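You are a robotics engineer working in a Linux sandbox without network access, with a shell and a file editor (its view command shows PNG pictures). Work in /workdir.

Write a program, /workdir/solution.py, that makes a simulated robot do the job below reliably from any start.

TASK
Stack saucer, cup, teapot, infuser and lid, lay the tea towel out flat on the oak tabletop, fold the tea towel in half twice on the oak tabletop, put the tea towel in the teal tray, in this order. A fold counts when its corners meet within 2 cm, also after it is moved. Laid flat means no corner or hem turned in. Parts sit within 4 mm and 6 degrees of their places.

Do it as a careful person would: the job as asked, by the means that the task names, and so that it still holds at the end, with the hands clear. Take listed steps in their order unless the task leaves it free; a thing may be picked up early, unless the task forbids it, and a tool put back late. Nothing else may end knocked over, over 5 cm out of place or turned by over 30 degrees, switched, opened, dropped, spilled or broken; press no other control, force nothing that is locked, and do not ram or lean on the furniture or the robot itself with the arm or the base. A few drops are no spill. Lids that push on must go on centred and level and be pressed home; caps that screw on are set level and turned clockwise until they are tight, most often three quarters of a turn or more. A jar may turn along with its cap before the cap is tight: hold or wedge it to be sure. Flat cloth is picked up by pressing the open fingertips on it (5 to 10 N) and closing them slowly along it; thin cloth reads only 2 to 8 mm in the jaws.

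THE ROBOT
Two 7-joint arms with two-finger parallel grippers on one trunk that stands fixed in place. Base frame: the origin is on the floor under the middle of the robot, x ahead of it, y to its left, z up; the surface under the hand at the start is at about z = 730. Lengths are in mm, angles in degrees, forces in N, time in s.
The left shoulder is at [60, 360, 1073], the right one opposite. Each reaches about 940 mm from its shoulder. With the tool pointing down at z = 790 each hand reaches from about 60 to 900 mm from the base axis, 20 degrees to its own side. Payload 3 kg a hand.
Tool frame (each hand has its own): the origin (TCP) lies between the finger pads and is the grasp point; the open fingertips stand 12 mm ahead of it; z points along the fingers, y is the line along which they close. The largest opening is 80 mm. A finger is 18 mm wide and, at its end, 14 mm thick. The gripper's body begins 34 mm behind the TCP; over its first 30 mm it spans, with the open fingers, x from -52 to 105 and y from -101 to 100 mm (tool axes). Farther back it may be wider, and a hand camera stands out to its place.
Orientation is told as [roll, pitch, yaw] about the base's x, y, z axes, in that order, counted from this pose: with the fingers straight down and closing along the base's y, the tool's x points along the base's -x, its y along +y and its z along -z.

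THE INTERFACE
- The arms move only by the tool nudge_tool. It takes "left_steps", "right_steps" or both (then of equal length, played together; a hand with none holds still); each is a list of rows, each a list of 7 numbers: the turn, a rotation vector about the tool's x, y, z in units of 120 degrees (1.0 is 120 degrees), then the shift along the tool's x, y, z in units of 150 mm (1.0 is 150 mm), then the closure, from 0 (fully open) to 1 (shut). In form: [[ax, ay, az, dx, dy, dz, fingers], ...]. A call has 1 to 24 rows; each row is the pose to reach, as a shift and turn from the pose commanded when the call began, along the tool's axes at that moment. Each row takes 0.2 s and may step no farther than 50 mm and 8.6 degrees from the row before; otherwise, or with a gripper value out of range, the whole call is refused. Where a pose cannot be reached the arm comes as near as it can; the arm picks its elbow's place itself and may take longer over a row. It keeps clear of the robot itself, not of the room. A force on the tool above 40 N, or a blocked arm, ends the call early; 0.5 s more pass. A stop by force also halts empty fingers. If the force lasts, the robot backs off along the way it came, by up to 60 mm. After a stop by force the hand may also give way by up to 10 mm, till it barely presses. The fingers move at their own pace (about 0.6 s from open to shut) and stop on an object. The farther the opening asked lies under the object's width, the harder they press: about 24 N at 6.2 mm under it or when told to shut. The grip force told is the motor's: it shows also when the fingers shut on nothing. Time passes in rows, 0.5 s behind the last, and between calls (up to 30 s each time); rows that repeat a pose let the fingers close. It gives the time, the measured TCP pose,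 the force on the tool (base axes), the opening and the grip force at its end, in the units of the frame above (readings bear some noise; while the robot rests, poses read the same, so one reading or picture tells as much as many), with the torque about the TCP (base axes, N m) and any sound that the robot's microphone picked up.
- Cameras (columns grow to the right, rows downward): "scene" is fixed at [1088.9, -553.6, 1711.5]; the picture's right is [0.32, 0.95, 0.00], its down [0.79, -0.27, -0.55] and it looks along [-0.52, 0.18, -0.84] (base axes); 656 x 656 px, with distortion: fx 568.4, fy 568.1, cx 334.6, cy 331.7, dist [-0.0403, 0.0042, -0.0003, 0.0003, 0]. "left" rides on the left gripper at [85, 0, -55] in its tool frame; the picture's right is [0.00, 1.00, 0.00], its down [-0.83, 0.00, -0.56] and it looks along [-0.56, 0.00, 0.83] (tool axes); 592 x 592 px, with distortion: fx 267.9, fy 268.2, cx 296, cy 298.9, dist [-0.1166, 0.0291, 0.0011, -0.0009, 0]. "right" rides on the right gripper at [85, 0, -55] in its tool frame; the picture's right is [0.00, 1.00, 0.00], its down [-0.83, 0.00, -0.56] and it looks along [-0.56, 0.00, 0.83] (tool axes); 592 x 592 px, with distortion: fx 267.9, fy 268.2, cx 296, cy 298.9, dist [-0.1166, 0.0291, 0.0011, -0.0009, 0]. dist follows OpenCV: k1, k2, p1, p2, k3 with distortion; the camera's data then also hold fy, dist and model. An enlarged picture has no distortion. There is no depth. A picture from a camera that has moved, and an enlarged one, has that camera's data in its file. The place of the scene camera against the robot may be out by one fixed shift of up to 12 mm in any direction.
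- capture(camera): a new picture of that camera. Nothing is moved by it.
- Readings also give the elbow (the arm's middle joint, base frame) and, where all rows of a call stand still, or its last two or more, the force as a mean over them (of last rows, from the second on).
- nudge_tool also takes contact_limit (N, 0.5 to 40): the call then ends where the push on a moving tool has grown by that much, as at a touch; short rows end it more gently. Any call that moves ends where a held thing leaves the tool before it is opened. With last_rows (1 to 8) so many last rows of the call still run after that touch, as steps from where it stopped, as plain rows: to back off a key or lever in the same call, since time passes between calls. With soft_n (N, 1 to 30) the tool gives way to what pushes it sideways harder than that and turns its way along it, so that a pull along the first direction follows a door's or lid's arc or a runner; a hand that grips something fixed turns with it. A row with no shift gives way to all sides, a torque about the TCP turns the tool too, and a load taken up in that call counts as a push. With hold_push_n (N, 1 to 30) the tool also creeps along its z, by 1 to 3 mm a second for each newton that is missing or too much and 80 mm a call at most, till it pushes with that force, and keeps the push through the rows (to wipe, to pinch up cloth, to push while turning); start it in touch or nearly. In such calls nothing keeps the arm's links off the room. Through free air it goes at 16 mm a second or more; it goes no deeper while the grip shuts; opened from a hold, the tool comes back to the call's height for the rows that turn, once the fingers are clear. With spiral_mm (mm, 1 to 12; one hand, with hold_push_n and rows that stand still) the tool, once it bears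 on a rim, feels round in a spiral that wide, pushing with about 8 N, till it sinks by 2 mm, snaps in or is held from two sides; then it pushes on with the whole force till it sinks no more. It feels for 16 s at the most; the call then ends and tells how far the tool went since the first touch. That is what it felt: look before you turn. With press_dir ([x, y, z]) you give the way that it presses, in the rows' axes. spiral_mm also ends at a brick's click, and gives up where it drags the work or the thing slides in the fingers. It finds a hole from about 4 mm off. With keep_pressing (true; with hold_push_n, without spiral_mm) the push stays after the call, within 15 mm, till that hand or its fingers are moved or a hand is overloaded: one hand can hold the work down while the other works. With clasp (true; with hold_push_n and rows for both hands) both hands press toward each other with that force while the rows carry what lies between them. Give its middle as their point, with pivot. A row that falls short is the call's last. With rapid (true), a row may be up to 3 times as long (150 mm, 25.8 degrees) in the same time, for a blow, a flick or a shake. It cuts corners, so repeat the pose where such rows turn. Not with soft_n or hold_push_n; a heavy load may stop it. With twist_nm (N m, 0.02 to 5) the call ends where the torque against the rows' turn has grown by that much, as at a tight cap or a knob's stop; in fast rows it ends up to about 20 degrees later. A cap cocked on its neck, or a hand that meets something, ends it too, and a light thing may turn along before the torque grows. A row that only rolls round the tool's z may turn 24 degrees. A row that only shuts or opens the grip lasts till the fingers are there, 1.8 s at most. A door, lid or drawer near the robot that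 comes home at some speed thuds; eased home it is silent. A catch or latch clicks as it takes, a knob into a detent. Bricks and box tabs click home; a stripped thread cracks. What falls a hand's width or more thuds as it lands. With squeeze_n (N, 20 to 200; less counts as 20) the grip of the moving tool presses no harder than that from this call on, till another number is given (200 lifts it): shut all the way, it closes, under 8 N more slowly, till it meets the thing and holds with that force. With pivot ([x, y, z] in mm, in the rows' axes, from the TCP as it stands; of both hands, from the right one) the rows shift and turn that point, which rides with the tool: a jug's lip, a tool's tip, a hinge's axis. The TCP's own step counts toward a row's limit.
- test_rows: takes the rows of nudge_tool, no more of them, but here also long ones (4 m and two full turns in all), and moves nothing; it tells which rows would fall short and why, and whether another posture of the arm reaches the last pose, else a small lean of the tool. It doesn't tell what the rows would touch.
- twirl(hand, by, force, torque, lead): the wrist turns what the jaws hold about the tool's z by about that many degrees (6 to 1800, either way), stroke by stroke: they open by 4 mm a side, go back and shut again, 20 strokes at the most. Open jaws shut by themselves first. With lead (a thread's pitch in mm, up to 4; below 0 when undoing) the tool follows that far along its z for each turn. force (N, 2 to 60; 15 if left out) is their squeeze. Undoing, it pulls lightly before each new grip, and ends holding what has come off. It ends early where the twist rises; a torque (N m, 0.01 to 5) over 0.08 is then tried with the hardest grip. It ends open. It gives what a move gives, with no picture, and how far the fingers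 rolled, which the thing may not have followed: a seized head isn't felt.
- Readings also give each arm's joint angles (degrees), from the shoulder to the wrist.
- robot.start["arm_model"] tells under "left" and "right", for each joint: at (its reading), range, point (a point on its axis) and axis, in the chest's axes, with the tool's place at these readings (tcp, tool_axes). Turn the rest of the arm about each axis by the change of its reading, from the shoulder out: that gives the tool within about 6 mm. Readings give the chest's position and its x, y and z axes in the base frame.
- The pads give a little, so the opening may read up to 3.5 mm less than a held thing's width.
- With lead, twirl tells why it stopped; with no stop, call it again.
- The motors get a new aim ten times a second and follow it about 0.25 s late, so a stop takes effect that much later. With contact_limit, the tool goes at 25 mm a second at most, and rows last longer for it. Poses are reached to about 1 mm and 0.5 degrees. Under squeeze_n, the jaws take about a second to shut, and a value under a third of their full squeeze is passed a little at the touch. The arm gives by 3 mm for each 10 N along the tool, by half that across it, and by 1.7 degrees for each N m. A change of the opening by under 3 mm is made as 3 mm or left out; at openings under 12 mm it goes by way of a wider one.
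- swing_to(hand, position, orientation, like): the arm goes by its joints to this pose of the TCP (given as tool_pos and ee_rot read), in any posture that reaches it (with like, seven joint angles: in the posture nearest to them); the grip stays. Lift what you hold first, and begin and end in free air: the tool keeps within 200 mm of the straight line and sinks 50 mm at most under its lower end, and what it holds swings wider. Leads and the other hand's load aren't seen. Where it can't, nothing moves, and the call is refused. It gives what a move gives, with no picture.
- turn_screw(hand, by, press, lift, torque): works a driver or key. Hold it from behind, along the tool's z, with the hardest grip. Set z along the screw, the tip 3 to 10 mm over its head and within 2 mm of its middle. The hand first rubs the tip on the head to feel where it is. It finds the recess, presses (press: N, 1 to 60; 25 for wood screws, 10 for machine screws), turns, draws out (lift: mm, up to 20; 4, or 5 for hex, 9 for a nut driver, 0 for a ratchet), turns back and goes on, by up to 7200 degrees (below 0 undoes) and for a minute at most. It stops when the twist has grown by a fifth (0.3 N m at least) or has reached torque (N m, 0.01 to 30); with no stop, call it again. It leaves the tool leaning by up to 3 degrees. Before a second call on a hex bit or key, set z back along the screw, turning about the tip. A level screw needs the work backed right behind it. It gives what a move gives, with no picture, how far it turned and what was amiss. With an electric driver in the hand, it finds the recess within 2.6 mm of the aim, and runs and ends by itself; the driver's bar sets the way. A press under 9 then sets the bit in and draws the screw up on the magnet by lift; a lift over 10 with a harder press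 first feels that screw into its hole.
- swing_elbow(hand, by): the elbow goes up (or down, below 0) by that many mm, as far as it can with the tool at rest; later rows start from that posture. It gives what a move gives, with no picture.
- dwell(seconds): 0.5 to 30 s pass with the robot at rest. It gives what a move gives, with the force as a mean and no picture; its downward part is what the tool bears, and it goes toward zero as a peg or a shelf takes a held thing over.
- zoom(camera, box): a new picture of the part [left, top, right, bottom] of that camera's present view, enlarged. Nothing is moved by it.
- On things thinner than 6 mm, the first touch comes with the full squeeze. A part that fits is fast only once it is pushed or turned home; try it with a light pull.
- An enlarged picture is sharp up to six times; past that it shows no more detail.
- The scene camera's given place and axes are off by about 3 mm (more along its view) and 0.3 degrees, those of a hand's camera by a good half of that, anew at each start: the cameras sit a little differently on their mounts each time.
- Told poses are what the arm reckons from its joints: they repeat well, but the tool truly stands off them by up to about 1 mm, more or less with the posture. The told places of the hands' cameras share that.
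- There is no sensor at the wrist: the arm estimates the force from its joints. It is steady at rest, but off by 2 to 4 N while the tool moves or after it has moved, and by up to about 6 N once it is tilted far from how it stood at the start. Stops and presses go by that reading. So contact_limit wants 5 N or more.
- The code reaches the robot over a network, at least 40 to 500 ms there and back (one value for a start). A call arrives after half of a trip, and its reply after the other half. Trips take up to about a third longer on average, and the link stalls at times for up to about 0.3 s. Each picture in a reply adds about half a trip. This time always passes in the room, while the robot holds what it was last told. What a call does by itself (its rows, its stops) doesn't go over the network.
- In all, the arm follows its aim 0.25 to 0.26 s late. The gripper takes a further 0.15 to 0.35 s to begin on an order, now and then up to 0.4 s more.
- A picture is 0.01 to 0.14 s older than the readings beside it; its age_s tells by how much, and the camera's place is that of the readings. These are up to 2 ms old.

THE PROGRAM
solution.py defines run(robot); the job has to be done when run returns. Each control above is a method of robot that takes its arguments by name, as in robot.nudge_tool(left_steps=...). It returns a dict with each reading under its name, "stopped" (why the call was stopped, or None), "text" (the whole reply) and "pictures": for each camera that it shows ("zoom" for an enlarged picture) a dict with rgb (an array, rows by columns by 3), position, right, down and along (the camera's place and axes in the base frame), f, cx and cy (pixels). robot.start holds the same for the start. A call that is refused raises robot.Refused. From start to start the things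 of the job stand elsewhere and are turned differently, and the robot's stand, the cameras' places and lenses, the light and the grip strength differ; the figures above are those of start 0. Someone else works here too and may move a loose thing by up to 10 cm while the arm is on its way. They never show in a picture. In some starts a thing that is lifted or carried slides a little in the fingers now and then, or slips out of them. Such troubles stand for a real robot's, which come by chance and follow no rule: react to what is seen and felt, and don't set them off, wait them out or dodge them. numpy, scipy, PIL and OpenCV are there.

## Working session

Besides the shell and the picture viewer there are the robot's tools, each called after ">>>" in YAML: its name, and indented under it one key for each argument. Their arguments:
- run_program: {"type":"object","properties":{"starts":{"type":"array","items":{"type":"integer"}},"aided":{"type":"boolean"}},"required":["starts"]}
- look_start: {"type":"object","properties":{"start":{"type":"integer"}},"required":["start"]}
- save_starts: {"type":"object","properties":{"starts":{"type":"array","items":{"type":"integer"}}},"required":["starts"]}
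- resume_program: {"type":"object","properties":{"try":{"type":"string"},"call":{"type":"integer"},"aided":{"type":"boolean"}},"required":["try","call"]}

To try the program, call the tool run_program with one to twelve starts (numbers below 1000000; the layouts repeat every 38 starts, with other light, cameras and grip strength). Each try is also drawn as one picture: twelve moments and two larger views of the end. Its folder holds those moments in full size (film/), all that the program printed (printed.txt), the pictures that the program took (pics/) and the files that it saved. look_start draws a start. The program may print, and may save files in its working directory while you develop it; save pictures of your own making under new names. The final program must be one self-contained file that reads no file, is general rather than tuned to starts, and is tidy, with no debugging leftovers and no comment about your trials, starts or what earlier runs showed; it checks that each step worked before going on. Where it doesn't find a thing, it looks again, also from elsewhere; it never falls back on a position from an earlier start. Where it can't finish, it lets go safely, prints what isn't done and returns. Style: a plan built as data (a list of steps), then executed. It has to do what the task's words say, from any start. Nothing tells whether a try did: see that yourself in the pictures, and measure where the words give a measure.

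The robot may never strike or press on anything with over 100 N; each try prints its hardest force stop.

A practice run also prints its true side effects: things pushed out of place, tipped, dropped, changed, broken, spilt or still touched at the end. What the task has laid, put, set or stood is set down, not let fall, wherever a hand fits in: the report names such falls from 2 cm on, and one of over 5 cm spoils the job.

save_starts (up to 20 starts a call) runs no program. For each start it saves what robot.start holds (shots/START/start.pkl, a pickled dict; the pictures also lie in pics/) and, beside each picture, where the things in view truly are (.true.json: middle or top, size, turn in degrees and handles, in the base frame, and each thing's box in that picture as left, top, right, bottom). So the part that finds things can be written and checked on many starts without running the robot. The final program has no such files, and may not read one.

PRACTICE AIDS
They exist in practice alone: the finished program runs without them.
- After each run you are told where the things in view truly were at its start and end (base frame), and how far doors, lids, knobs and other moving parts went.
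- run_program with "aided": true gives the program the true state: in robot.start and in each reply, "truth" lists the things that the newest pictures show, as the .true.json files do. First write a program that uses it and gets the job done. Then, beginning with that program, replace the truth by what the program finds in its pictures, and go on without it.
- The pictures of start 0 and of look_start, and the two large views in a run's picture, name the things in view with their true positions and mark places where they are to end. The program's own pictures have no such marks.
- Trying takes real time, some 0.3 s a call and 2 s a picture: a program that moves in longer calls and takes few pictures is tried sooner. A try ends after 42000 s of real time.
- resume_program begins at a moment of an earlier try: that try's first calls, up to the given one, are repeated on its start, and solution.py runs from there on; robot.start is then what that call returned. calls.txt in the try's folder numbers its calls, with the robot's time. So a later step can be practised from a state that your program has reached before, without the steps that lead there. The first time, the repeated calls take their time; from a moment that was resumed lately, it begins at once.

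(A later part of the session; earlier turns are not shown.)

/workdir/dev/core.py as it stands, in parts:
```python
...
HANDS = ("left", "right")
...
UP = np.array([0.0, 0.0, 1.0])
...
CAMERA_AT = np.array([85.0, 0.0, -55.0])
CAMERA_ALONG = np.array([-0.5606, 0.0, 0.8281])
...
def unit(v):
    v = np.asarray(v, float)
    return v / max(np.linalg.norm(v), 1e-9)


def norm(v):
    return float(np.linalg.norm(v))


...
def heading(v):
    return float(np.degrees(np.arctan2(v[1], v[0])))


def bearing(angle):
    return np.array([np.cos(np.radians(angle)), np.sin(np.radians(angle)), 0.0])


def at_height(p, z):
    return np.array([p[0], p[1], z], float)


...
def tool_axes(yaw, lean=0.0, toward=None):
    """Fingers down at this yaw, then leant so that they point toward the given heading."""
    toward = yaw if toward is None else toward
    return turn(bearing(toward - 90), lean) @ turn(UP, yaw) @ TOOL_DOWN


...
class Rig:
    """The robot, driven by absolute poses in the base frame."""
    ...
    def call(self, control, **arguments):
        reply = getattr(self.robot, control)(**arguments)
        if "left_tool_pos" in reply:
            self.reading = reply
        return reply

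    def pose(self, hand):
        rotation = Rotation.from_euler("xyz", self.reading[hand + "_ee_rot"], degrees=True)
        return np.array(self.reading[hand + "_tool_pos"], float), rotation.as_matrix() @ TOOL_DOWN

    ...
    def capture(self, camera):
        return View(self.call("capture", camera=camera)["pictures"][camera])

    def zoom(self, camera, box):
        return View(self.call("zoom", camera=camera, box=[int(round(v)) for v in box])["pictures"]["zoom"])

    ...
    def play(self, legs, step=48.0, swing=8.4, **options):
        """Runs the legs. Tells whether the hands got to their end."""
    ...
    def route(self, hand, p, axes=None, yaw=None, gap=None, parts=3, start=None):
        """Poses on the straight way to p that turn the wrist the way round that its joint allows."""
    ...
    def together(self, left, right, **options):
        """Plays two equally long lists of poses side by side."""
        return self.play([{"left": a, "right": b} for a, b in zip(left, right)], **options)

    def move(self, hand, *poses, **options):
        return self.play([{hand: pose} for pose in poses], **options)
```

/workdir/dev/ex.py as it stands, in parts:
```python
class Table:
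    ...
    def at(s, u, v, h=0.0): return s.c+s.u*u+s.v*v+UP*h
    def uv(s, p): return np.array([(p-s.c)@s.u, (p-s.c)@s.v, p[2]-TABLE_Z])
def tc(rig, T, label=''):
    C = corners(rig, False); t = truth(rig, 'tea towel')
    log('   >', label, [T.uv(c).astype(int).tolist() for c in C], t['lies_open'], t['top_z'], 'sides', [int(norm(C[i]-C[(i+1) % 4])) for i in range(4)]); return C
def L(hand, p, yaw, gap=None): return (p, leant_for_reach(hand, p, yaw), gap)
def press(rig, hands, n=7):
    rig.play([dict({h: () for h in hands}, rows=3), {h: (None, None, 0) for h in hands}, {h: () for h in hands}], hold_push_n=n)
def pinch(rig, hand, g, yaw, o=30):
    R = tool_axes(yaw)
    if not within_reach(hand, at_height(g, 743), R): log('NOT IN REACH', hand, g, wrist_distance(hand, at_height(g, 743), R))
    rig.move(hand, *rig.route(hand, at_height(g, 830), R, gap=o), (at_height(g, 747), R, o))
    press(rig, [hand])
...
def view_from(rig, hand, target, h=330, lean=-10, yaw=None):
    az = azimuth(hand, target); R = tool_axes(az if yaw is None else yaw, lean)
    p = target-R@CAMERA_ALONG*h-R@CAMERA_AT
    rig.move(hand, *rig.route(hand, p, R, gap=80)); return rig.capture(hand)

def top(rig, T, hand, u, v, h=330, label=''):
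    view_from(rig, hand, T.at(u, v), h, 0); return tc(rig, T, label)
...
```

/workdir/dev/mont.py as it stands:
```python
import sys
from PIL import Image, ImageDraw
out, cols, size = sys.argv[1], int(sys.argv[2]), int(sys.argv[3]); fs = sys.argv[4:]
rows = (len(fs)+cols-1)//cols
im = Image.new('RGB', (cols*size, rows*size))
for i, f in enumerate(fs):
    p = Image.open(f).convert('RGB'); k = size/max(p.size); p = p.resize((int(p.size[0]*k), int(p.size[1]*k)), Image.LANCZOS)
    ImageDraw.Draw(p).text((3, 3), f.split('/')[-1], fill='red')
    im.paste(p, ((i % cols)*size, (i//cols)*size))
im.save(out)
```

>>> resume_program:
  try: "010_start19"
  call: 40
  aided: true

```text
start 19: the program ran to its end; ended at 111 s after 8 calls; force stops 0; side effects: none; picture: runs/011_start19/film.png
truly, at the start (base frame, mm): blue-rimmed saucer middle [437.0, 164.0, 741.0], turned -87.0 degrees; wide teacup middle [572.0, 172.0, 759.0], turned 93.0 degrees; little teapot middle [655.0, 253.0, 770.0], turned -87.0 degrees; tea infuser middle [500.0, 291.0, 758.0], turned -87.0 degrees; teapot lid middle [413.0, 285.0, 748.0], turned -87.0 degrees; tea towel middle [628.0, -46.0, 749.0], its own corners [[557.0, -26.0, 731.0], [538.0, -110.0, 731.0], [588.0, -102.0, 775.0], [679.0, 67.0, 731.0]], 23% lying open; oak tabletop top [611.0, -50.0, 730.0], turned -90.0 degrees; basket top [524.0, -347.0, 734.0], turned -95.0 degrees; teal tray middle [524.0, -347.0, 747.0], turned -95.0 degrees; wooden tea tray middle [539.0, 218.0, 737.0], turned -87.0 degrees; lock cover middle [830.0, -228.0, 623.0], turned -90.0 degrees; lock case middle [790.0, -50.0, 615.0], turned -90.0 degrees; cover board middle [790.0, -288.0, 607.0], turned -90.0 degrees
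truly, at the end (base frame, mm): blue-rimmed saucer middle [437.0, 164.0, 741.0], turned -87.0 degrees; wide teacup middle [572.0, 172.0, 759.0], turned 93.0 degrees; little teapot middle [655.0, 253.0, 770.0], turned -87.0 degrees; tea infuser middle [500.0, 291.0, 758.0], turned -87.0 degrees; teapot lid middle [413.0, 285.0, 748.0], turned -87.0 degrees; tea towel middle [534.0, -100.0, 732.0], its own corners [[738.0, 24.0, 736.0], [717.0, -244.0, 731.0], [343.0, -225.0, 731.0], [371.0, 20.0, 731.0]], 98% lying open; oak tabletop top [611.0, -50.0, 730.0], turned -90.0 degrees; basket top [524.0, -347.0, 734.0], turned -95.0 degrees; teal tray middle [524.0, -347.0, 747.0], turned -95.0 degrees; wooden tea tray middle [539.0, 218.0, 737.0], turned -87.0 degrees
```

```bash
cd /workdir; cat runs/011_start19/log.txt | cut -c1-230; python dev/mont.py view/a.png 3 560 runs/011_start19/shots/*.png
```

```text
#1 nudge_tool L[21] [534.4, 9.4, 876.9] [0.0, 0.2, -144.9] F[-0.5, -0.1, 0.9] w2.4/7 R[21] [534.6, -219.0, 876.9] [-0.2, -0.2, 90.1] F[0.2, 0.5, 0.3] w2.8/5 t=99.4 real=38 
#2 nudge_tool L[7] [376.3, 9.1, 760.2] [0.0, 0.1, -144.9] F[1.0, -0.2, 0.2] w2.4/6 R[7] [376.8, -219.6, 759.3] [-0.1, -0.2, 90.1] F[0.3, 1.4, -0.2] w2.8/5 t=101.4 real=18 
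#3 capture scene real=3 
   > laid [[127, 74, 6], [106, -194, 1], [-236, -174, 1], [-231, 60, 1]] 0.94 761.0 sides [268, 342, 235, 358]
#4 nudge_tool L[6] [376.7, 9.5, 879.9] [0.0, 0.1, -144.9] F[-0.3, -0.2, 0.1] w39.6/0 R[6] [376.5, -219.7, 879.8] [-0.1, -0.3, 90.1] F[0.2, 0.2, 0.5] w39.6/0 t=103.7 real=11 
#5 capture scene real=2 
   > released [[127, 74, 6], [106, -194, 1], [-268, -175, 1], [-240, 69, 1]] 0.98 747.0 sides [268, 374, 246, 367]
#6 nudge_tool L[19] [379.1, 379.8, 1079.6] [-0.2, -0.3, 0.1] F[-1.1, -0.7, -0.5] w39.6/0 t=108.2 real=8 
#7 nudge_tool R[9] [419.0, -161.4, 989.3] [-0.1, -0.1, 28.9] F[0.4, -0.1, -1.4] w79.6/0 t=110.6 real=4 
#8 capture right real=2 
   > top [[127, 74, 6], [106, -194, 1], [-268, -175, 1], [-240, 69, 1]] 0.98 747.0 sides [268, 374, 246, 367]
```

View /workdir/view/a.png

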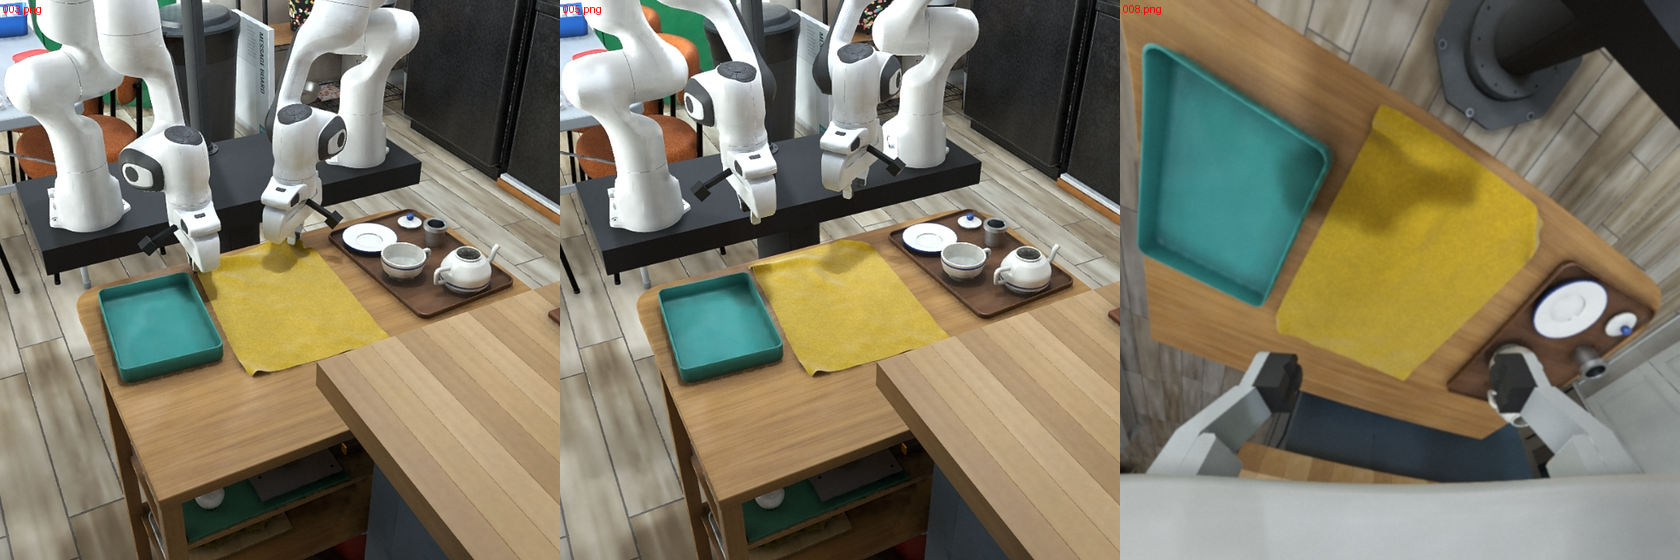

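```bash
cd /workdir
cat > dev/e6.py <<'E'
def close_look(rig, hand, target, h=200):
    return view_from(rig, hand, target, h, 0)
def run(robot):
    rig = Rig(robot); T = Table(np.array([611., -50, 730]), 0.0)
    rig.zoom('right', [380, 150, 480, 250])
    rig.move('right', *rig.route('right', np.array([380., -380, 1080]), tool_axes(0)))
    g = T.at(-195, 78)
    pinch(rig, 'left', g, -90, 40)
    rig.move('left', (at_height(g, 810),), (at_height(g+T.v*10-T.u*25, 790),), (at_height(g+T.v*5-T.u*25, 765),), (at_height(g, 748),), step=30)
    rig.capture('scene'); tc(rig, T, 'lifted')
    rig.move('left', (None, None, 40), (), (at_height(g, 850),))
    close_look(rig, 'left', T.at(-220, 60)); tc(rig, T, 'repaired')
    print(robot.test_rows(left_steps=[[0,0,0,0,0,0.2,0],[0,0,0,-6,0,0,0]], right_steps=[[0,0,0,0,1.5,0,0],[0,0,0,0,2.6,1,0]]))
E
cat dev/core.py dev/dbg.py dev/ex.py dev/e6.py > solution.py
```

```text
(no output)
```

>>> resume_program:
  try: "011_start19"
  call: 48
  aided: true

```text
start 19: the program ran to its end; ended at 129 s after 10 calls; force stops 0; side effects: none; picture: runs/012_start19/film.png
truly, at the start (base frame, mm): blue-rimmed saucer middle [437.0, 164.0, 741.0], turned -87.0 degrees; wide teacup middle [572.0, 172.0, 759.0], turned 93.0 degrees; little teapot middle [655.0, 253.0, 770.0], turned -87.0 degrees; tea infuser middle [500.0, 291.0, 758.0], turned -87.0 degrees; teapot lid middle [413.0, 285.0, 748.0], turned -87.0 degrees; tea towel middle [628.0, -46.0, 749.0], its own corners [[557.0, -26.0, 731.0], [538.0, -110.0, 731.0], [588.0, -102.0, 775.0], [679.0, 67.0, 731.0]], 23% lying open; oak tabletop top [611.0, -50.0, 730.0], turned -90.0 degrees; basket top [524.0, -347.0, 734.0], turned -95.0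 degrees; teal tray middle [524.0, -347.0, 747.0], turned -95.0 degrees; wooden tea tray middle [539.0, 218.0, 737.0], turned -87.0 degrees; lock cover middle [830.0, -228.0, 623.0], turned -90.0 degrees; lock case middle [790.0, -50.0, 615.0], turned -90.0 degrees; cover board middle [790.0, -288.0, 607.0], turned -90.0 degrees
truly, at the end (base frame, mm): blue-rimmed saucer middle [437.0, 164.0, 741.0], turned -87.0 degrees; wide teacup middle [572.0, 172.0, 759.0], turned 93.0 degrees; little teapot middle [655.0, 253.0, 770.0], turned -87.0 degrees; tea infuser middle [500.0, 291.0, 758.0], turned -87.0 degrees; teapot lid middle [413.0, 285.0, 748.0], turned -87.0 degrees; tea towel middle [506.0, -72.0, 733.0], its own corners [[699.0, 62.0, 736.0], [692.0, -210.0, 731.0], [306.0, -195.0, 722.0], [397.0, 33.0, 738.0]], 92% lying open; oak tabletop top [611.0, -50.0, 730.0], turned -90.0 degrees; basket top [524.0, -347.0, 734.0], turned -95.0 degrees; wooden tea tray middle [539.0, 218.0, 737.0], turned -87.0 degrees; teal tray middle [524.0, -347.0, 747.0], turned -95.0 degrees
{'stopped': None, 'text': 'left hand would fall short: row 2 (row 2: the arm would meet the other arm; short by 724.0 mm and 0.0 degrees; no clear posture reaches the last pose from here)', 'left hand would fall short': 'row 2 (row 2: the arm would meet the other arm; short by 724.0 mm and 0.0 degrees; no clear posture reaches the last pose from here)', 'truth': [{'name': 'blue-rimmed saucer', 'centre': [437.0, 164.0, 741.0], 'size': [120.0, 117.0, 15.0], 'yaw': -87.0, 'tilt': 0, 'foot_top_z': [734.0, 749.0]}, {'name': 'wide teacup', 'centre': [572.0, 172.0, 759.0], 'size': [118.0, 90.0, 50.0], 'yaw': 93.0, 'tilt': 0, 'foot_top_z': [734.0, 784.0]}, {'name': 'little teapot', 'centre':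 [655.0, 253.0, 770.0], 'size': [168.0, 100.0, 72.0], 'yaw': -87.0, 'tilt': 0, 'foot_top_z': [734.0, 806.0]}, {'name': 'tea infuser', 'centre': [500.0, 291.0, 758.0], 'size': [53.0, 53.0, 49.0], 'yaw': -87.0, 'tilt': 0, 'foot_top_z': [734.0, 783.0]}, {'name': 'teapot lid', 'centre': [413.0, 285.0, 748.0], 'size': [54.0, 54.0, 29.0], 'yaw': -87.0, 'tilt': 0, 'foot_top_z': [734.0, 763.0]}, {'name': 'tea towel', 'centre': [506.0, -72.0, 733.0], 'corners': [[306.0, -195.0, 722.0], [692.0, -210.0, 731.0], [699.0, 62.0, 736.0], [371.0, 43.0, 733.0]], 'top_z': 762.0, 'own_corners': [[699.0, 62.0, 736.0], [692.0, -210.0, 731.0], [306.0, -195.0, 722.0], [397.0, 33.0, 738.0]], 'lies_open': 0.92}, {'name': 'oak tabletop', 'top': [611.0, -50.0, 730.0], 'size': [820.0, 552.0], 'yaw': -90.0}, {'name': 'basket', 'top': [524.0, -347.0, 734.0], 'size': [176.0, 244.0], 'yaw': -95.0}, {'name': 'wooden tea tray', 'centre': [539.0, 218.0, 737.0], 'size': [240.0, 350.0, 14.0], 'yaw': -87.0, 'tilt': 0, 'foot_top_z': [730.0, 744.0]}, {'name': 'teal tray', 'centre': [524.0, -347.0, 747.0], 'size': [182.0, 250.0, 35.0], 'yaw': -95.0, 'tilt': 0, 'foot_top_z': [730.0, 765.0]}], 'pictures': {}}
```

```bash
cd /workdir; cat runs/012_start19/log.txt | cut -c1-230; python dev/mont.py view/a.png 3 500 runs/012_start19/shots/*.png
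```

```text
#1 zoom right real=1 
#2 nudge_tool R[6] [379.4, -380.9, 1079.6] [0.5, -0.3, 0.0] F[-0.3, 0.2, 0.3] w79.6/0 t=112.6 real=4 
#3 nudge_tool L[15] [416.0, 27.1, 747.7] [0.0, 0.0, -89.7] F[-0.4, -1.4, -0.2] w39.6/0 t=116.3 real=10 
#4 nudge_tool L[5] [417.0, 27.6, 744.7] [-0.1, -0.1, -90.0] F[-0.52, -0.13, 6.73] w2.8/7 t=122.7 real=50 
#5 nudge_tool L[8] [415.7, 28.2, 746.1] [-0.3, -0.1, -90.0] F[0.1, -1.1, 1.8] w2.8/6 t=124.8 real=20 
#6 capture scene real=3 
   > lifted [[88, 112, 6], [81, -160, 1], [-304, -142, -8], [-200, 82, 1]] 0.89 761.0 sides [272, 385, 248, 289]
#7 nudge_tool L[5] [415.9, 28.8, 847.5] [-0.2, -0.1, -89.9] F[0.4, -0.8, 0.5] w39.6/0 t=127.0 real=17 
#8 nudge_tool L[6] [371.9, 29.4, 838.4] [0.0, 0.0, -46.4] F[-1.2, -1.6, 0.7] w79.6/0 t=128.7 real=5 
#9 capture left real=2 
   > repaired [[88, 112, 6], [81, -160, 1], [-305, -145, -8], [-214, 82, 8]] 0.92 762.0 sides [272, 386, 246, 303]
```

View /workdir/view/a.png

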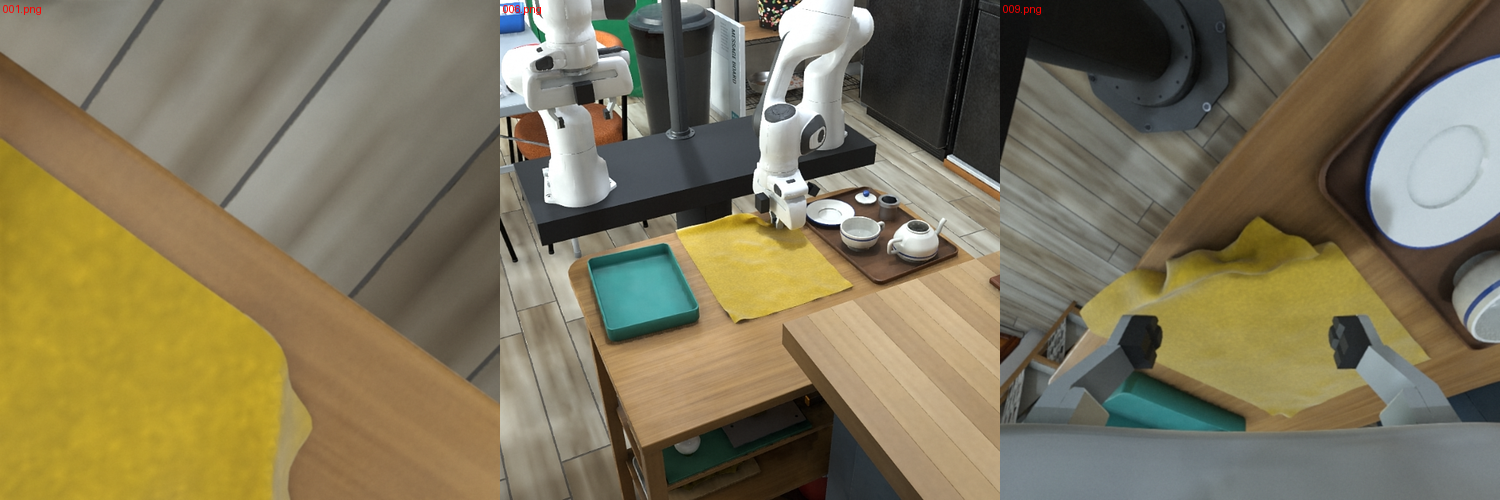

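```bash
cd /workdir
cat >> dev/ex.py <<'E'
def pinch2(rig, gL, yL, gR, yR, oL=40, oR=40):
    RL, RR = tool_axes(yL), tool_axes(yR)
    rig.together(rig.route('left', at_height(gL, 820), RL, gap=oL), rig.route('right', at_height(gR, 820), RR, gap=oR))
    rig.together([(at_height(gL, 748), RL, oL)], [(at_height(gR, 748), RR, oR)], step=30)
    press(rig, HANDS)
def both(rig, T, P, vl, vr, yL, yR, **kw):
    return rig.together([L('left', T.at(u, vl, h), yL) for u, h in P], [L('right', T.at(u, vr, h), yR) for u, h in P], **kw)
def let_go(rig, hands, z=748, o=40):
    rig.play([{h: (at_height(rig.aim[h][0], z), None, 0) for h in hands}, {h: (None, None, o) for h in hands}, {h: () for h in hands}, {h: (rig.aim[h][0]+UP*100,) for h in hands}])
E
cat > dev/e7.py <<'E'
def run(robot):
    rig = Rig(robot); T = Table(np.array([611., -50, 730]), 0.0)
    yR = 90; yL = -145; vr = -170
    both(rig, T, [(-275, 400), (-275, 400), (-265, 350), (-165, 255), (-25, 125), (65, 50), (110, 30)], 60, vr, yL, yR, step=35)
    rig.capture('scene'); tc(rig, T, 'laid')
    let_go(rig, HANDS)
    rig.capture('scene'); C = tc(rig, T, 'released')
    cl, cr = C[0], C[1]; e2 = unit(at_height(cr-cl, 0)); e1 = np.cross(UP, e2)
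    gL = cl+e1*30+e2*12; gR = cr+e1*30-e2*12; yL = heading(e1)-90; yR = heading(e1)+90
    pinch2(rig, gL, yL, gR, yR)
    span = norm((gL-gR)[:2]); vl = 65; vr = vl-span; yL, yR = -90, 90
    if not both(rig, T, [(-150, 120), (-50, 300), (150, 400), (150, 400), (140, 350), (40, 255), (-100, 125), (-180, 50), (-225, 30)], vl, vr, yL, yR, step=35): return
    rig.capture('scene'); tc(rig, T, 'laid')
    let_go(rig, HANDS)
    rig.move('left', *rig.route('left', np.array([380., 380, 1080]), tool_axes(0)))
    top(rig, T, 'right', -80, -50, 380, 'top')
E
cat dev/core.py dev/dbg.py dev/ex.py dev/e7.py > solution.py
```

```text
(no output)
```

>>> resume_program:
  try: "010_start19"
  call: 40
  aided: true

```text
start 19: the program ran to its end; ended at 129 s after 15 calls; force stops 0; side effects: none; picture: runs/013_start19/film.png
truly, at the start (base frame, mm): blue-rimmed saucer middle [437.0, 164.0, 741.0], turned -87.0 degrees; wide teacup middle [572.0, 172.0, 759.0], turned 93.0 degrees; little teapot middle [655.0, 253.0, 770.0], turned -87.0 degrees; tea infuser middle [500.0, 291.0, 758.0], turned -87.0 degrees; teapot lid middle [413.0, 285.0, 748.0], turned -87.0 degrees; tea towel middle [628.0, -46.0, 749.0], its own corners [[557.0, -26.0, 731.0], [538.0, -110.0, 731.0], [588.0, -102.0, 775.0], [679.0, 67.0, 731.0]], 23% lying open; oak tabletop top [611.0, -50.0, 730.0], turned -90.0 degrees; basket top [524.0, -347.0, 734.0], turned -95.0 degrees; teal tray middle [524.0, -347.0, 747.0], turned -95.0 degrees; wooden tea tray middle [539.0, 218.0, 737.0], turned -87.0 degrees; lock cover middle [830.0, -228.0, 623.0], turned -90.0 degrees; lock case middle [790.0, -50.0, 615.0], turned -90.0 degrees; cover board middle [790.0, -288.0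, 607.0], turned -90.0 degrees
truly, at the end (base frame, mm): blue-rimmed saucer middle [437.0, 164.0, 741.0], turned -87.0 degrees; wide teacup middle [572.0, 172.0, 759.0], turned 93.0 degrees; little teapot middle [655.0, 253.0, 770.0], turned -87.0 degrees; tea infuser middle [500.0, 291.0, 758.0], turned -87.0 degrees; teapot lid middle [413.0, 285.0, 748.0], turned -87.0 degrees; tea towel middle [528.0, -119.0, 732.0], its own corners [[344.0, 22.0, 731.0], [340.0, -225.0, 745.0], [715.0, -264.0, 731.0], [706.0, -10.0, 754.0]], 93% lying open; oak tabletop top [611.0, -50.0, 730.0], turned -90.0 degrees; basket top [524.0, -347.0, 734.0], turned -95.0 degrees; teal tray middle [524.0, -347.0, 747.0], turned -95.0 degrees; wooden tea tray middle [539.0, 218.0, 737.0], turned -87.0 degrees
truly, parts that move: coffee mill drawer slides from 0 (shut) to 70 (open) mm: -0 at the start, -0 to -0 on the way, -0 at the end
```

```bash
cd /workdir; cat runs/013_start19/log.txt | cut -c1-230; python dev/mont.py view/a.png 4 420 runs/013_start19/shots/*.png
```

```text
#1 nudge_tool L[21] [676.4, 9.2, 781.1] [0.1, -0.1, -145.1] F[-1.1, -1.0, 1.2] w2.4/6 R[21] [677.0, -219.1, 780.5] [0.0, -0.2, 90.2] F[-0.3, 0.3, 0.9] w2.8/5 t=99.4 real=33 
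#2 nudge_tool L[2] [721.2, 9.5, 761.0] [0.1, -0.1, -145.1] F[-0.8, -0.3, 0.9] w2.4/6 R[2] [721.3, -218.7, 760.5] [0.1, -0.3, 90.2] F[1.0, -0.7, -0.4] w2.8/4 t=100.3 real=7 
#3 capture scene real=3 
   > laid [[-207, 109, 4], [-216, -150, 16], [102, -173, 3], [115, 61, 4]] 0.83 762.0 sides [260, 319, 234, 325]
#4 nudge_tool L[6] [720.8, 9.9, 859.6] [0.1, 0.0, -145.0] F[-0.1, -0.6, 0.4] w39.6/0 R[6] [721.1, -219.2, 860.3] [-0.1, -0.2, 90.1] F[0.3, -1.0, -1.4] w39.6/0 t=102.6 real=10 
#5 capture scene real=2 
   > released [[-207, 109, 4], [-215, -149, 16], [89, -177, 2], [114, 67, 2]] 0.85 748.0 sides [259, 305, 245, 323]
#6 nudge_tool L[9] [433.9, 45.9, 820.2] [0.2, 0.0, -91.8] F[-1.1, -0.4, 0.8] w39.6/0 R[9] [426.3, -187.7, 819.8] [-0.1, -0.1, 88.1] F[0.1, -1.2, -0.2] w39.6/0 t=105.4 real=6 
#7 nudge_tool L[3] [433.9, 46.3, 748.3] [0.1, 0.0, -91.9] F[-1.0, -0.7, 0.2] w39.6/0 R[3] [426.3, -186.5, 747.6] [0.0, -0.1, 88.2] F[0.0, -1.4, 1.5] w39.6/0 t=106.6 real=4 
#8 nudge_tool L[5] [433.7, 45.7, 744.1] [-0.1, -0.1, -92.0] F[-0.85, -0.89, 6.64] w2.8/6 R[5] [427.0, -187.2, 744.4] [0.0, -0.2, 88.3] F[-1.05, -0.67, 6.33] w2.8/3 t=113.0 real=46 
#9 nudge_tool L[21] [725.1, 17.2, 1052.7] [3.5, -2.0, -89.9] F[0.0, -5.2, -0.3] w2.8/6 R[21] [725.7, -219.9, 1054.7] [0.0, -0.1, 89.8] F[0.8, 2.1, 0.2] w2.8/3 t=117.8 real=37 
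#10 nudge_tool L[15] [385.9, 15.8, 757.8] [0.3, 0.0, -89.8] F[-1.3, -2.0, 1.3] w2.8/5 R[15] [385.8, -220.3, 758.8] [-0.2, -0.1, 89.8] F[0.1, 0.9, -0.8] w2.8/3 t=121.3 real=25 
#11 capture scene real=3 
   > laid [[-229, 76, 1], [-254, -178, 17], [105, -214, 1], [93, 39, 24]] 0.87 760.0 sides [256, 361, 254, 325]
#12 nudge_tool L[6] [385.6, 15.8, 857.4] [0.2, -0.1, -89.9] F[-0.7, -1.4, 0.8] w40.0/0 R[6] [385.5, -220.4, 857.4] [-0.1, -0.2, 89.8] F[1.8, 0.9, -0.3] w40.0/0 t=123.7 real=12 
#13 nudge_tool L[13] [377.0, 381.5, 1077.4] [-0.2, -0.2, 0.3] F[-0.3, -1.1, 0.5] w40.0/0 t=127.0 real=5 
#14 nudge_tool R[9] [418.2, -161.7, 987.7] [0.1, -0.1, 28.5] F[1.2, 0.3, -1.0] w80.0/0 t=129.3 real=4 
#15 capture right real=3 
   > top [[-267, 71, 1], [-271, -175, 15], [104, -214, 1], [95, 40, 24]] 0.93 754.0 sides [247, 377, 255, 364]
```

View /workdir/view/a.png

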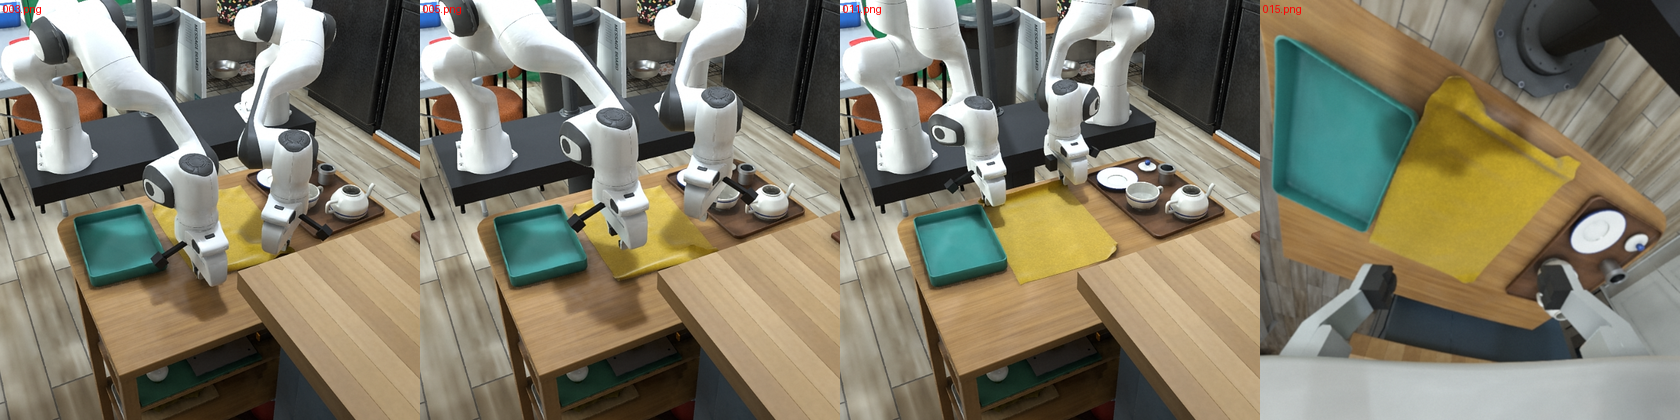

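```bash
cd /workdir; cat > dev/e8.py <<'E'
def zoom_at(rig, hand, p, half=60):
    R = rig.aim[hand][1]; pos = rig.pose(hand)[0]+R@CAMERA_AT
    l = R.T@(p-pos); x = l[1]; y = l@np.array([-0.83, 0, -0.56]); z = l@CAMERA_ALONG
    cx, cy = 296+268*x/z, 299+268*y/z
    return rig.zoom(hand, [cx-half, cy-half, cx+half, cy+half])
def run(robot):
    rig = Rig(robot); T = Table(np.array([611., -50, 730]), 0.0)
    for (u, v) in [(95, 40), (-260, -170), (-260, 60)]:
        p = T.at(u, v); R = tool_axes(20, 15)
        rig.move('right', (p-R@CAMERA_ALONG*230-R@CAMERA_AT, R)); zoom_at(rig, 'right', p, 75)
    rig.call('dwell', seconds=10); rig.capture('scene'); tc(rig, T)
E
cat dev/core.py dev/dbg.py dev/ex.py dev/e8.py > solution.py
```

```text
(no output)
```

>>> resume_program:
  try: "013_start19"
  call: 55
  aided: true

```text
start 19: the program ran to its end; ended at 147 s after 8 calls; force stops 0; side effects: none; picture: runs/014_start19/film.png
truly, at the start (base frame, mm): blue-rimmed saucer middle [437.0, 164.0, 741.0], turned -87.0 degrees; wide teacup middle [572.0, 172.0, 759.0], turned 93.0 degrees; little teapot middle [655.0, 253.0, 770.0], turned -87.0 degrees; tea infuser middle [500.0, 291.0, 758.0], turned -87.0 degrees; teapot lid middle [413.0, 285.0, 748.0], turned -87.0 degrees; tea towel middle [628.0, -46.0, 749.0], its own corners [[557.0, -26.0, 731.0], [538.0, -110.0, 731.0], [588.0, -102.0, 775.0], [679.0, 67.0, 731.0]], 23% lying open; oak tabletop top [611.0, -50.0, 730.0], turned -90.0 degrees; basket top [524.0, -347.0, 734.0], turned -95.0 degrees; teal tray middle [524.0, -347.0, 747.0], turned -95.0 degrees; wooden tea tray middle [539.0, 218.0, 737.0], turned -87.0 degrees; lock cover middle [830.0, -228.0, 623.0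], turned -90.0 degrees; lock case middle [790.0, -50.0, 615.0], turned -90.0 degrees; cover board middle [790.0, -288.0, 607.0], turned -90.0 degrees
truly, at the end (base frame, mm): blue-rimmed saucer middle [437.0, 164.0, 741.0], turned -87.0 degrees; wide teacup middle [572.0, 172.0, 759.0], turned 93.0 degrees; little teapot middle [655.0, 253.0, 770.0], turned -87.0 degrees; tea infuser middle [500.0, 291.0, 758.0], turned -87.0 degrees; teapot lid middle [413.0, 285.0, 748.0], turned -87.0 degrees; tea towel middle [528.0, -119.0, 732.0], its own corners [[344.0, 22.0, 731.0], [340.0, -225.0, 745.0], [715.0, -264.0, 731.0], [706.0, -10.0, 754.0]], 93% lying open; oak tabletop top [611.0, -50.0, 730.0], turned -90.0 degrees; basket top [524.0, -347.0, 734.0], turned -95.0 degrees; wooden tea tray middle [539.0, 218.0, 737.0], turned -87.0 degrees; teal tray middle [524.0, -347.0, 747.0], turned -95.0 degrees
truly, parts that move: coffee mill drawer slides from 0 (shut) to 70 (open) mm: -0 at the start, -0 to -0 on the way, -0 at the end
```

```bash
cd /workdir; tail -2 runs/014_start19/log.txt | cut -c1-230; python dev/mont.py view/a.png 3 500 $(ls runs/014_start19/shots/*.png | head -3)
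```

```text
#8 capture scene real=3 
   >  [[-267, 71, 1], [-271, -175, 15], [104, -214, 1], [95, 40, 24]] 0.93 754.0 sides [247, 377, 255, 364]
```

View /workdir/view/a.png

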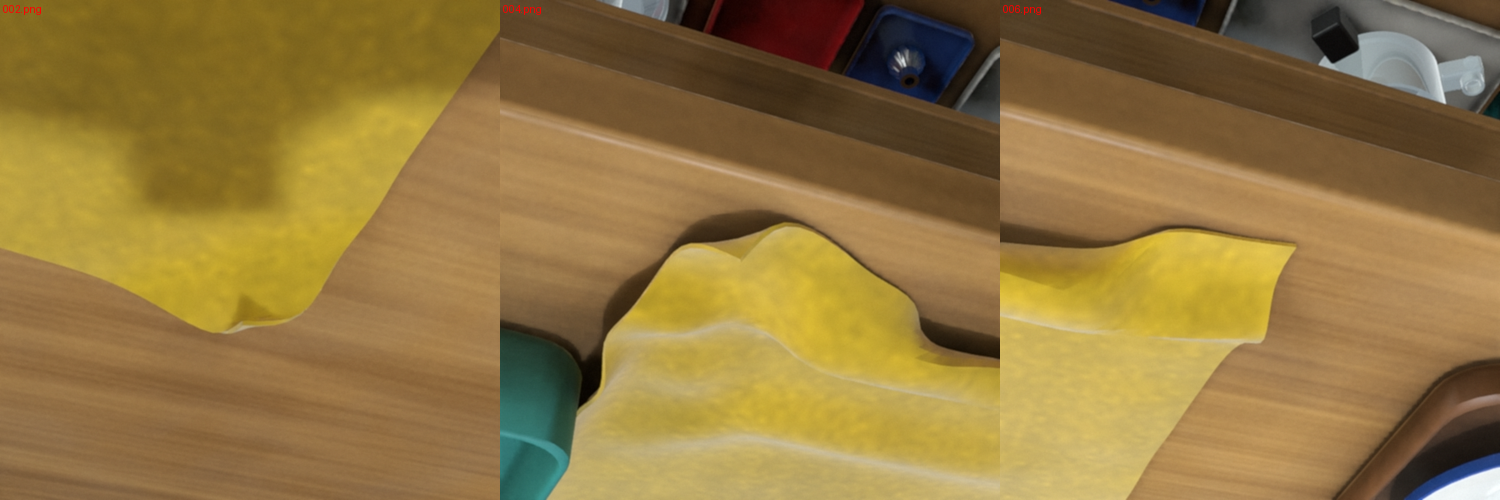

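```bash
cd /workdir
cat >> dev/ex.py <<'E'
def zoom_at(rig, hand, p, half=60):
    R = rig.aim[hand][1]; pos = rig.pose(hand)[0]+R@CAMERA_AT
    l = R.T@(p-pos); x = l[1]; y = l@np.array([-0.83, 0, -0.56]); z = l@CAMERA_ALONG
    cx, cy = 296+268*x/z, 299+268*y/z
    return rig.zoom(hand, [cx-half, cy-half, cx+half, cy+half])
E
cat > dev/e8.py <<'E'
def run(robot):
    rig = Rig(robot); T = Table(np.array([611., -50, 730]), 0.0)
    # standing tip: sweep outward, press
    R = tool_axes(-45+0); d = bearing(45); tip = T.at(95, 40)
    R = tool_axes(45)
    rig.move('right', (at_height(tip-d*45, 820), R, 0), (at_height(tip-d*45, 746.5), R, 0))
    rig.move('right', (at_height(tip+d*12, 746.5),), step=12)
    rig.play([{'right': (), 'rows': 5}], hold_push_n=8)
    rig.move('right', (at_height(tip-d*60, 850), tool_axes(20, 15), 80)); zoom_at(rig, 'right', tip, 100); tc(rig, T, 'swept')
    # ridge: press on it and spread
    g = T.at(-232, -150); R = tool_axes(90)
    rig.move('right', (at_height(g, 820), R, 10), (at_height(g, 750), R, 10))
    rig.play([{'right': (), 'rows': 5}, {'right': (None, None, 25)}, {'right': (None, None, 40)}, {'right': (None, None, 55)}, {'right': ()}], hold_push_n=5)
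    rig.move('right', (at_height(g, 800),), (at_height(g-T.u*50, 850), tool_axes(20, 15), 80)); zoom_at(rig, 'right', g, 100); tc(rig, T, 'spread')
    g = T.at(-232, 55); R = tool_axes(90)
    rig.move('right', (at_height(g, 820), R, 10), (at_height(g, 750), R, 10))
    rig.play([{'right': (), 'rows': 5}, {'right': (None, None, 50)}, {'right': ()}], hold_push_n=5)
    rig.move('right', (at_height(g, 800),), (at_height(g-T.u*50, 850), tool_axes(20, 15), 80)); zoom_at(rig, 'right', g, 100); tc(rig, T, 'spread')
    top(rig, T, 'right', -80, -50, 380, 'top')
E
cat dev/core.py dev/dbg.py dev/ex.py dev/e8.py > solution.py
```

```text
(no output)
```

>>> resume_program:
  try: "013_start19"
  call: 55
  aided: true

```text
start 19: the program ran to its end; ended at 157 s after 15 calls; force stops 0; side effects: none; picture: runs/015_start19/film.png
truly, at the start (base frame, mm): blue-rimmed saucer middle [437.0, 164.0, 741.0], turned -87.0 degrees; wide teacup middle [572.0, 172.0, 759.0], turned 93.0 degrees; little teapot middle [655.0, 253.0, 770.0], turned -87.0 degrees; tea infuser middle [500.0, 291.0, 758.0], turned -87.0 degrees; teapot lid middle [413.0, 285.0, 748.0], turned -87.0 degrees; tea towel middle [628.0, -46.0, 749.0], its own corners [[557.0, -26.0, 731.0], [538.0, -110.0, 731.0], [588.0, -102.0, 775.0], [679.0, 67.0, 731.0]], 23% lying open; oak tabletop top [611.0, -50.0, 730.0], turned -90.0 degrees; basket top [524.0, -347.0, 734.0], turned -95.0 degrees; teal tray middle [524.0, -347.0, 747.0], turned -95.0 degrees; wooden tea tray middle [539.0, 218.0, 737.0], turned -87.0 degrees; lock cover middle [830.0, -228.0, 623.0], turned -90.0 degrees; lock case middle [790.0, -50.0, 615.0], turned -90.0 degrees; cover board middle [790.0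, -288.0, 607.0], turned -90.0 degrees
truly, at the end (base frame, mm): blue-rimmed saucer middle [437.0, 164.0, 741.0], turned -87.0 degrees; wide teacup middle [572.0, 172.0, 759.0], turned 93.0 degrees; little teapot middle [655.0, 253.0, 770.0], turned -87.0 degrees; tea infuser middle [500.0, 291.0, 758.0], turned -87.0 degrees; teapot lid middle [413.0, 285.0, 748.0], turned -87.0 degrees; tea towel middle [527.0, -119.0, 732.0], its own corners [[339.0, 20.0, 733.0], [334.0, -221.0, 750.0], [713.0, -265.0, 731.0], [724.0, 4.0, 746.0]], 94% lying open; oak tabletop top [611.0, -50.0, 730.0], turned -90.0 degrees; basket top [524.0, -347.0, 734.0], turned -95.0 degrees; teal tray middle [524.0, -347.0, 747.0], turned -95.0 degrees; wooden tea tray middle [539.0, 218.0, 737.0], turned -87.0 degrees
truly, parts that move: coffee mill drawer slides from 0 (shut) to 70 (open) mm: -0 at the start, -0 to -0 on the way, -0 at the end
```

```bash
cd /workdir; cat runs/015_start19/log.txt | cut -c1-200; python dev/mont.py view/a.png 4 420 runs/015_start19/shots/*.png
```

```text
#1 nudge_tool R[9] [674.8, -41.3, 747.8] [-0.3, -0.3, 45.1] F[0.1, 0.6, 0.9] w0.0/20 t=131.8 real=5 
#2 nudge_tool R[5] [714.3, -0.4, 746.8] [-0.1, -0.1, 45.2] F[0.0, -0.8, -0.3] w0.0/20 t=133.4 real=8 
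#3 nudge_tool R[5] [715.1, -0.1, 744.0] [-0.3, -0.3, 45.2] F[0.16, -1.1, 6.05] w0.0/21 t=135.0 real=10 
#4 nudge_tool R[4] [663.4, -52.2, 845.3] [-0.2, -14.9, 20.2] F[0.6, 1.8, -0.5] w80.0/0 t=136.3 real=8 
#5 zoom right real=4 
   > swept [[-267, 71, 1], [-271, -174, 15], [104, -214, 1], [113, 55, 15]] 0.93 748.0 sides [246, 377, 269, 380]
#6 nudge_tool R[11] [378.7, -200.2, 747.3] [0.1, 0.1, 89.9] F[-2.5, -1.5, -0.2] w10.4/0 t=139.5 real=6 
#7 nudge_tool R[9] [379.3, -201.1, 743.9] [0.2, 0.0, 90.2] F[-1.15, -1.29, 3.38] w54.4/0 t=142.6 real=19 
#8 nudge_tool R[11] [328.9, -200.1, 848.4] [0.0, -15.3, 19.9] F[0.5, 0.3, -1.2] w79.6/0 t=146.9 real=10 
#9 zoom right real=2 
   > spread [[-269, 68, 1], [-277, -171, 20], [102, -215, 1], [113, 54, 16]] 0.94 750.0 sides [240, 382, 269, 382]
#10 nudge_tool R[11] [378.6, 5.0, 748.3] [0.1, 0.1, 90.0] F[0.4, -1.7, 1.2] w9.6/0 t=150.2 real=8 
#11 nudge_tool R[7] [378.6, 5.4, 744.2] [0.0, 0.1, 90.0] F[-0.3, -1.33, 2.85] w49.2/0 t=152.6 real=12 
#12 nudge_tool R[11] [329.0, 4.7, 848.6] [0.0, -14.8, 19.5] F[1.1, 1.3, -0.2] w80.0/0 t=155.4 real=7 
#13 zoom right real=2 
   > spread [[-272, 69, 3], [-277, -171, 20], [102, -215, 1], [113, 54, 16]] 0.94 750.0 sides [241, 382, 269, 385]
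#14 nudge_tool R[6] [418.3, -163.1, 988.0] [0.1, -0.1, 28.8] F[-0.9, -0.1, 0.1] w80.0/0 t=157.3 real=3 
#15 capture right real=1 
   > top [[-272, 69, 3], [-277, -171, 20], [102, -215, 1], [113, 54, 16]] 0.94 750.0 sides [241, 382, 269, 385]
```

View /workdir/view/a.png

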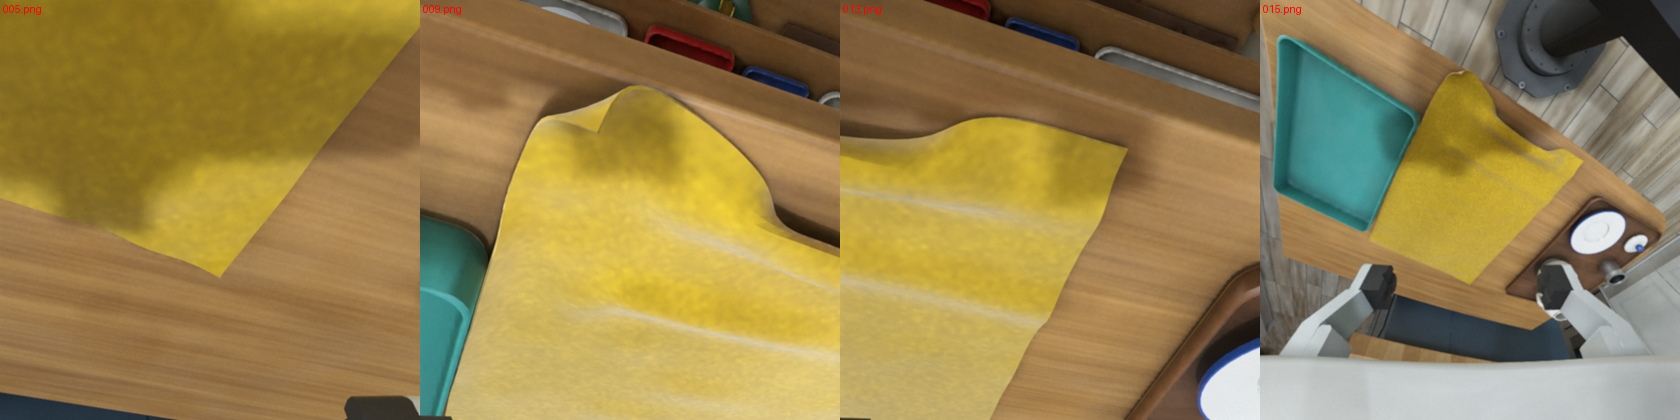

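```bash
cd /workdir
cat > dev/e9.py <<'E'
def run(robot):
    rig = Rig(robot); T = Table(np.array([611., -50, 730]), 0.0)
    vl = 80; vr = vl-226; yL, yR = -90, 90
    if not both(rig, T, [(-150, 120), (-50, 300), (150, 400), (150, 400), (140, 350), (40, 255), (-100, 140), (-190, 85), (-225, 70)], vl, vr, yL, yR, step=35): return
    rig.capture('scene'); tc(rig, T, 'laid')
    both(rig, T, [(-218, 40), (-195, 18)], vl, vr, yL, yR, step=15)
    rig.capture('scene'); tc(rig, T, 'down')
    rig.play([dict({h: () for h in HANDS}, rows=3)]+[{h: (rig.aim[h][0]-T.u*o*0.45, None, o) for h in HANDS} for o in (20, 40, 60)]+[{h: () for h in HANDS}], hold_push_n=4)
    rig.play([{h: (rig.aim[h][0]+UP*100,) for h in HANDS}])
    rig.move('left', *rig.route('left', np.array([380., 380, 1080]), tool_axes(0)))
    C = top(rig, T, 'right', -80, -50, 380, 'top')
    ml, mr = (C[0]+C[3])/2, (C[1]+C[2])/2; e2 = unit(at_height(mr-ml, 0)); e1 = np.cross(UP, e2)
    gL = ml+e2*20; gR = mr-e2*20
    pinch2(rig, gL, heading(e1)-90, gR, heading(e1)+90)
    u0 = T.uv(gL)[0]; vl = 70; vr = vl-norm((gL-gR)[:2])+4
    both(rig, T, [(u0, 120), (u0, 225), (-30, 225)], vl, vr, yL, yR, step=30)
    rig.capture('scene'); tc(rig, T, 'hang')
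    both(rig, T, [(-40, 190), (-150, 100), (-215, 50), (-235, 22)], vl, vr, yL, yR, step=25)
    rig.capture('scene'); tc(rig, T, 'laid')
    let_go(rig, HANDS, 752)
    rig.move('left', *rig.route('left', np.array([380., 380, 1080]), tool_axes(0)))
    C = top(rig, T, 'right', -150, -50, 300, 'top')
E
cat dev/core.py dev/dbg.py dev/ex.py dev/e9.py > solution.py
```

```text
(no output)
```

>>> resume_program:
  try: "013_start19"
  call: 48
  aided: true

```text
start 19: the program ran to its end; ended at 160 s after 21 calls; force stops 0; side effects: none; picture: runs/016_start19/film.png
truly, at the start (base frame, mm): blue-rimmed saucer middle [437.0, 164.0, 741.0], turned -87.0 degrees; wide teacup middle [572.0, 172.0, 759.0], turned 93.0 degrees; little teapot middle [655.0, 253.0, 770.0], turned -87.0 degrees; tea infuser middle [500.0, 291.0, 758.0], turned -87.0 degrees; teapot lid middle [413.0, 285.0, 748.0], turned -87.0 degrees; tea towel middle [628.0, -46.0, 749.0], its own corners [[557.0, -26.0, 731.0], [538.0, -110.0, 731.0], [588.0, -102.0, 775.0], [679.0, 67.0, 731.0]], 23% lying open; oak tabletop top [611.0, -50.0, 730.0], turned -90.0 degrees; basket top [524.0, -347.0, 734.0], turned -95.0 degrees; teal tray middle [524.0, -347.0, 747.0], turned -95.0 degrees; wooden tea tray middle [539.0, 218.0, 737.0], turned -87.0 degrees; lock cover middle [830.0, -228.0, 623.0], turned -90.0 degrees; lock case middle [790.0, -50.0, 615.0], turned -90.0 degrees; cover board middle [790.0, -288.0, 607.0], turned -90.0 degrees
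truly, at the end (base frame, mm): blue-rimmed saucer middle [437.0, 164.0, 741.0], turned -87.0 degrees; wide teacup middle [572.0, 172.0, 759.0], turned 93.0 degrees; little teapot middle [655.0, 253.0, 770.0], turned -87.0 degrees; tea infuser middle [500.0, 291.0, 758.0], turned -87.0 degrees; teapot lid middle [413.0, 285.0, 748.0], turned -87.0 degrees; tea towel middle [457.0, -86.0, 733.0], its own corners [[568.0, 66.0, 731.0], [545.0, -189.0, 731.0], [516.0, -238.0, 731.0], [512.0, 22.0, 752.0]], 55% lying open; oak tabletop top [611.0, -50.0, 730.0], turned -90.0 degrees; basket top [524.0, -347.0, 734.0], turned -95.0 degrees; teal tray middle [524.0, -347.0, 747.0], turned -95.0 degrees; wooden tea tray middle [539.0, 218.0, 737.0], turned -87.0 degrees
truly, parts that move: coffee mill drawer slides from 0 (shut) to 70 (open) mm: -0 at the start, -0 to -0 on the way, -0 at the end
```

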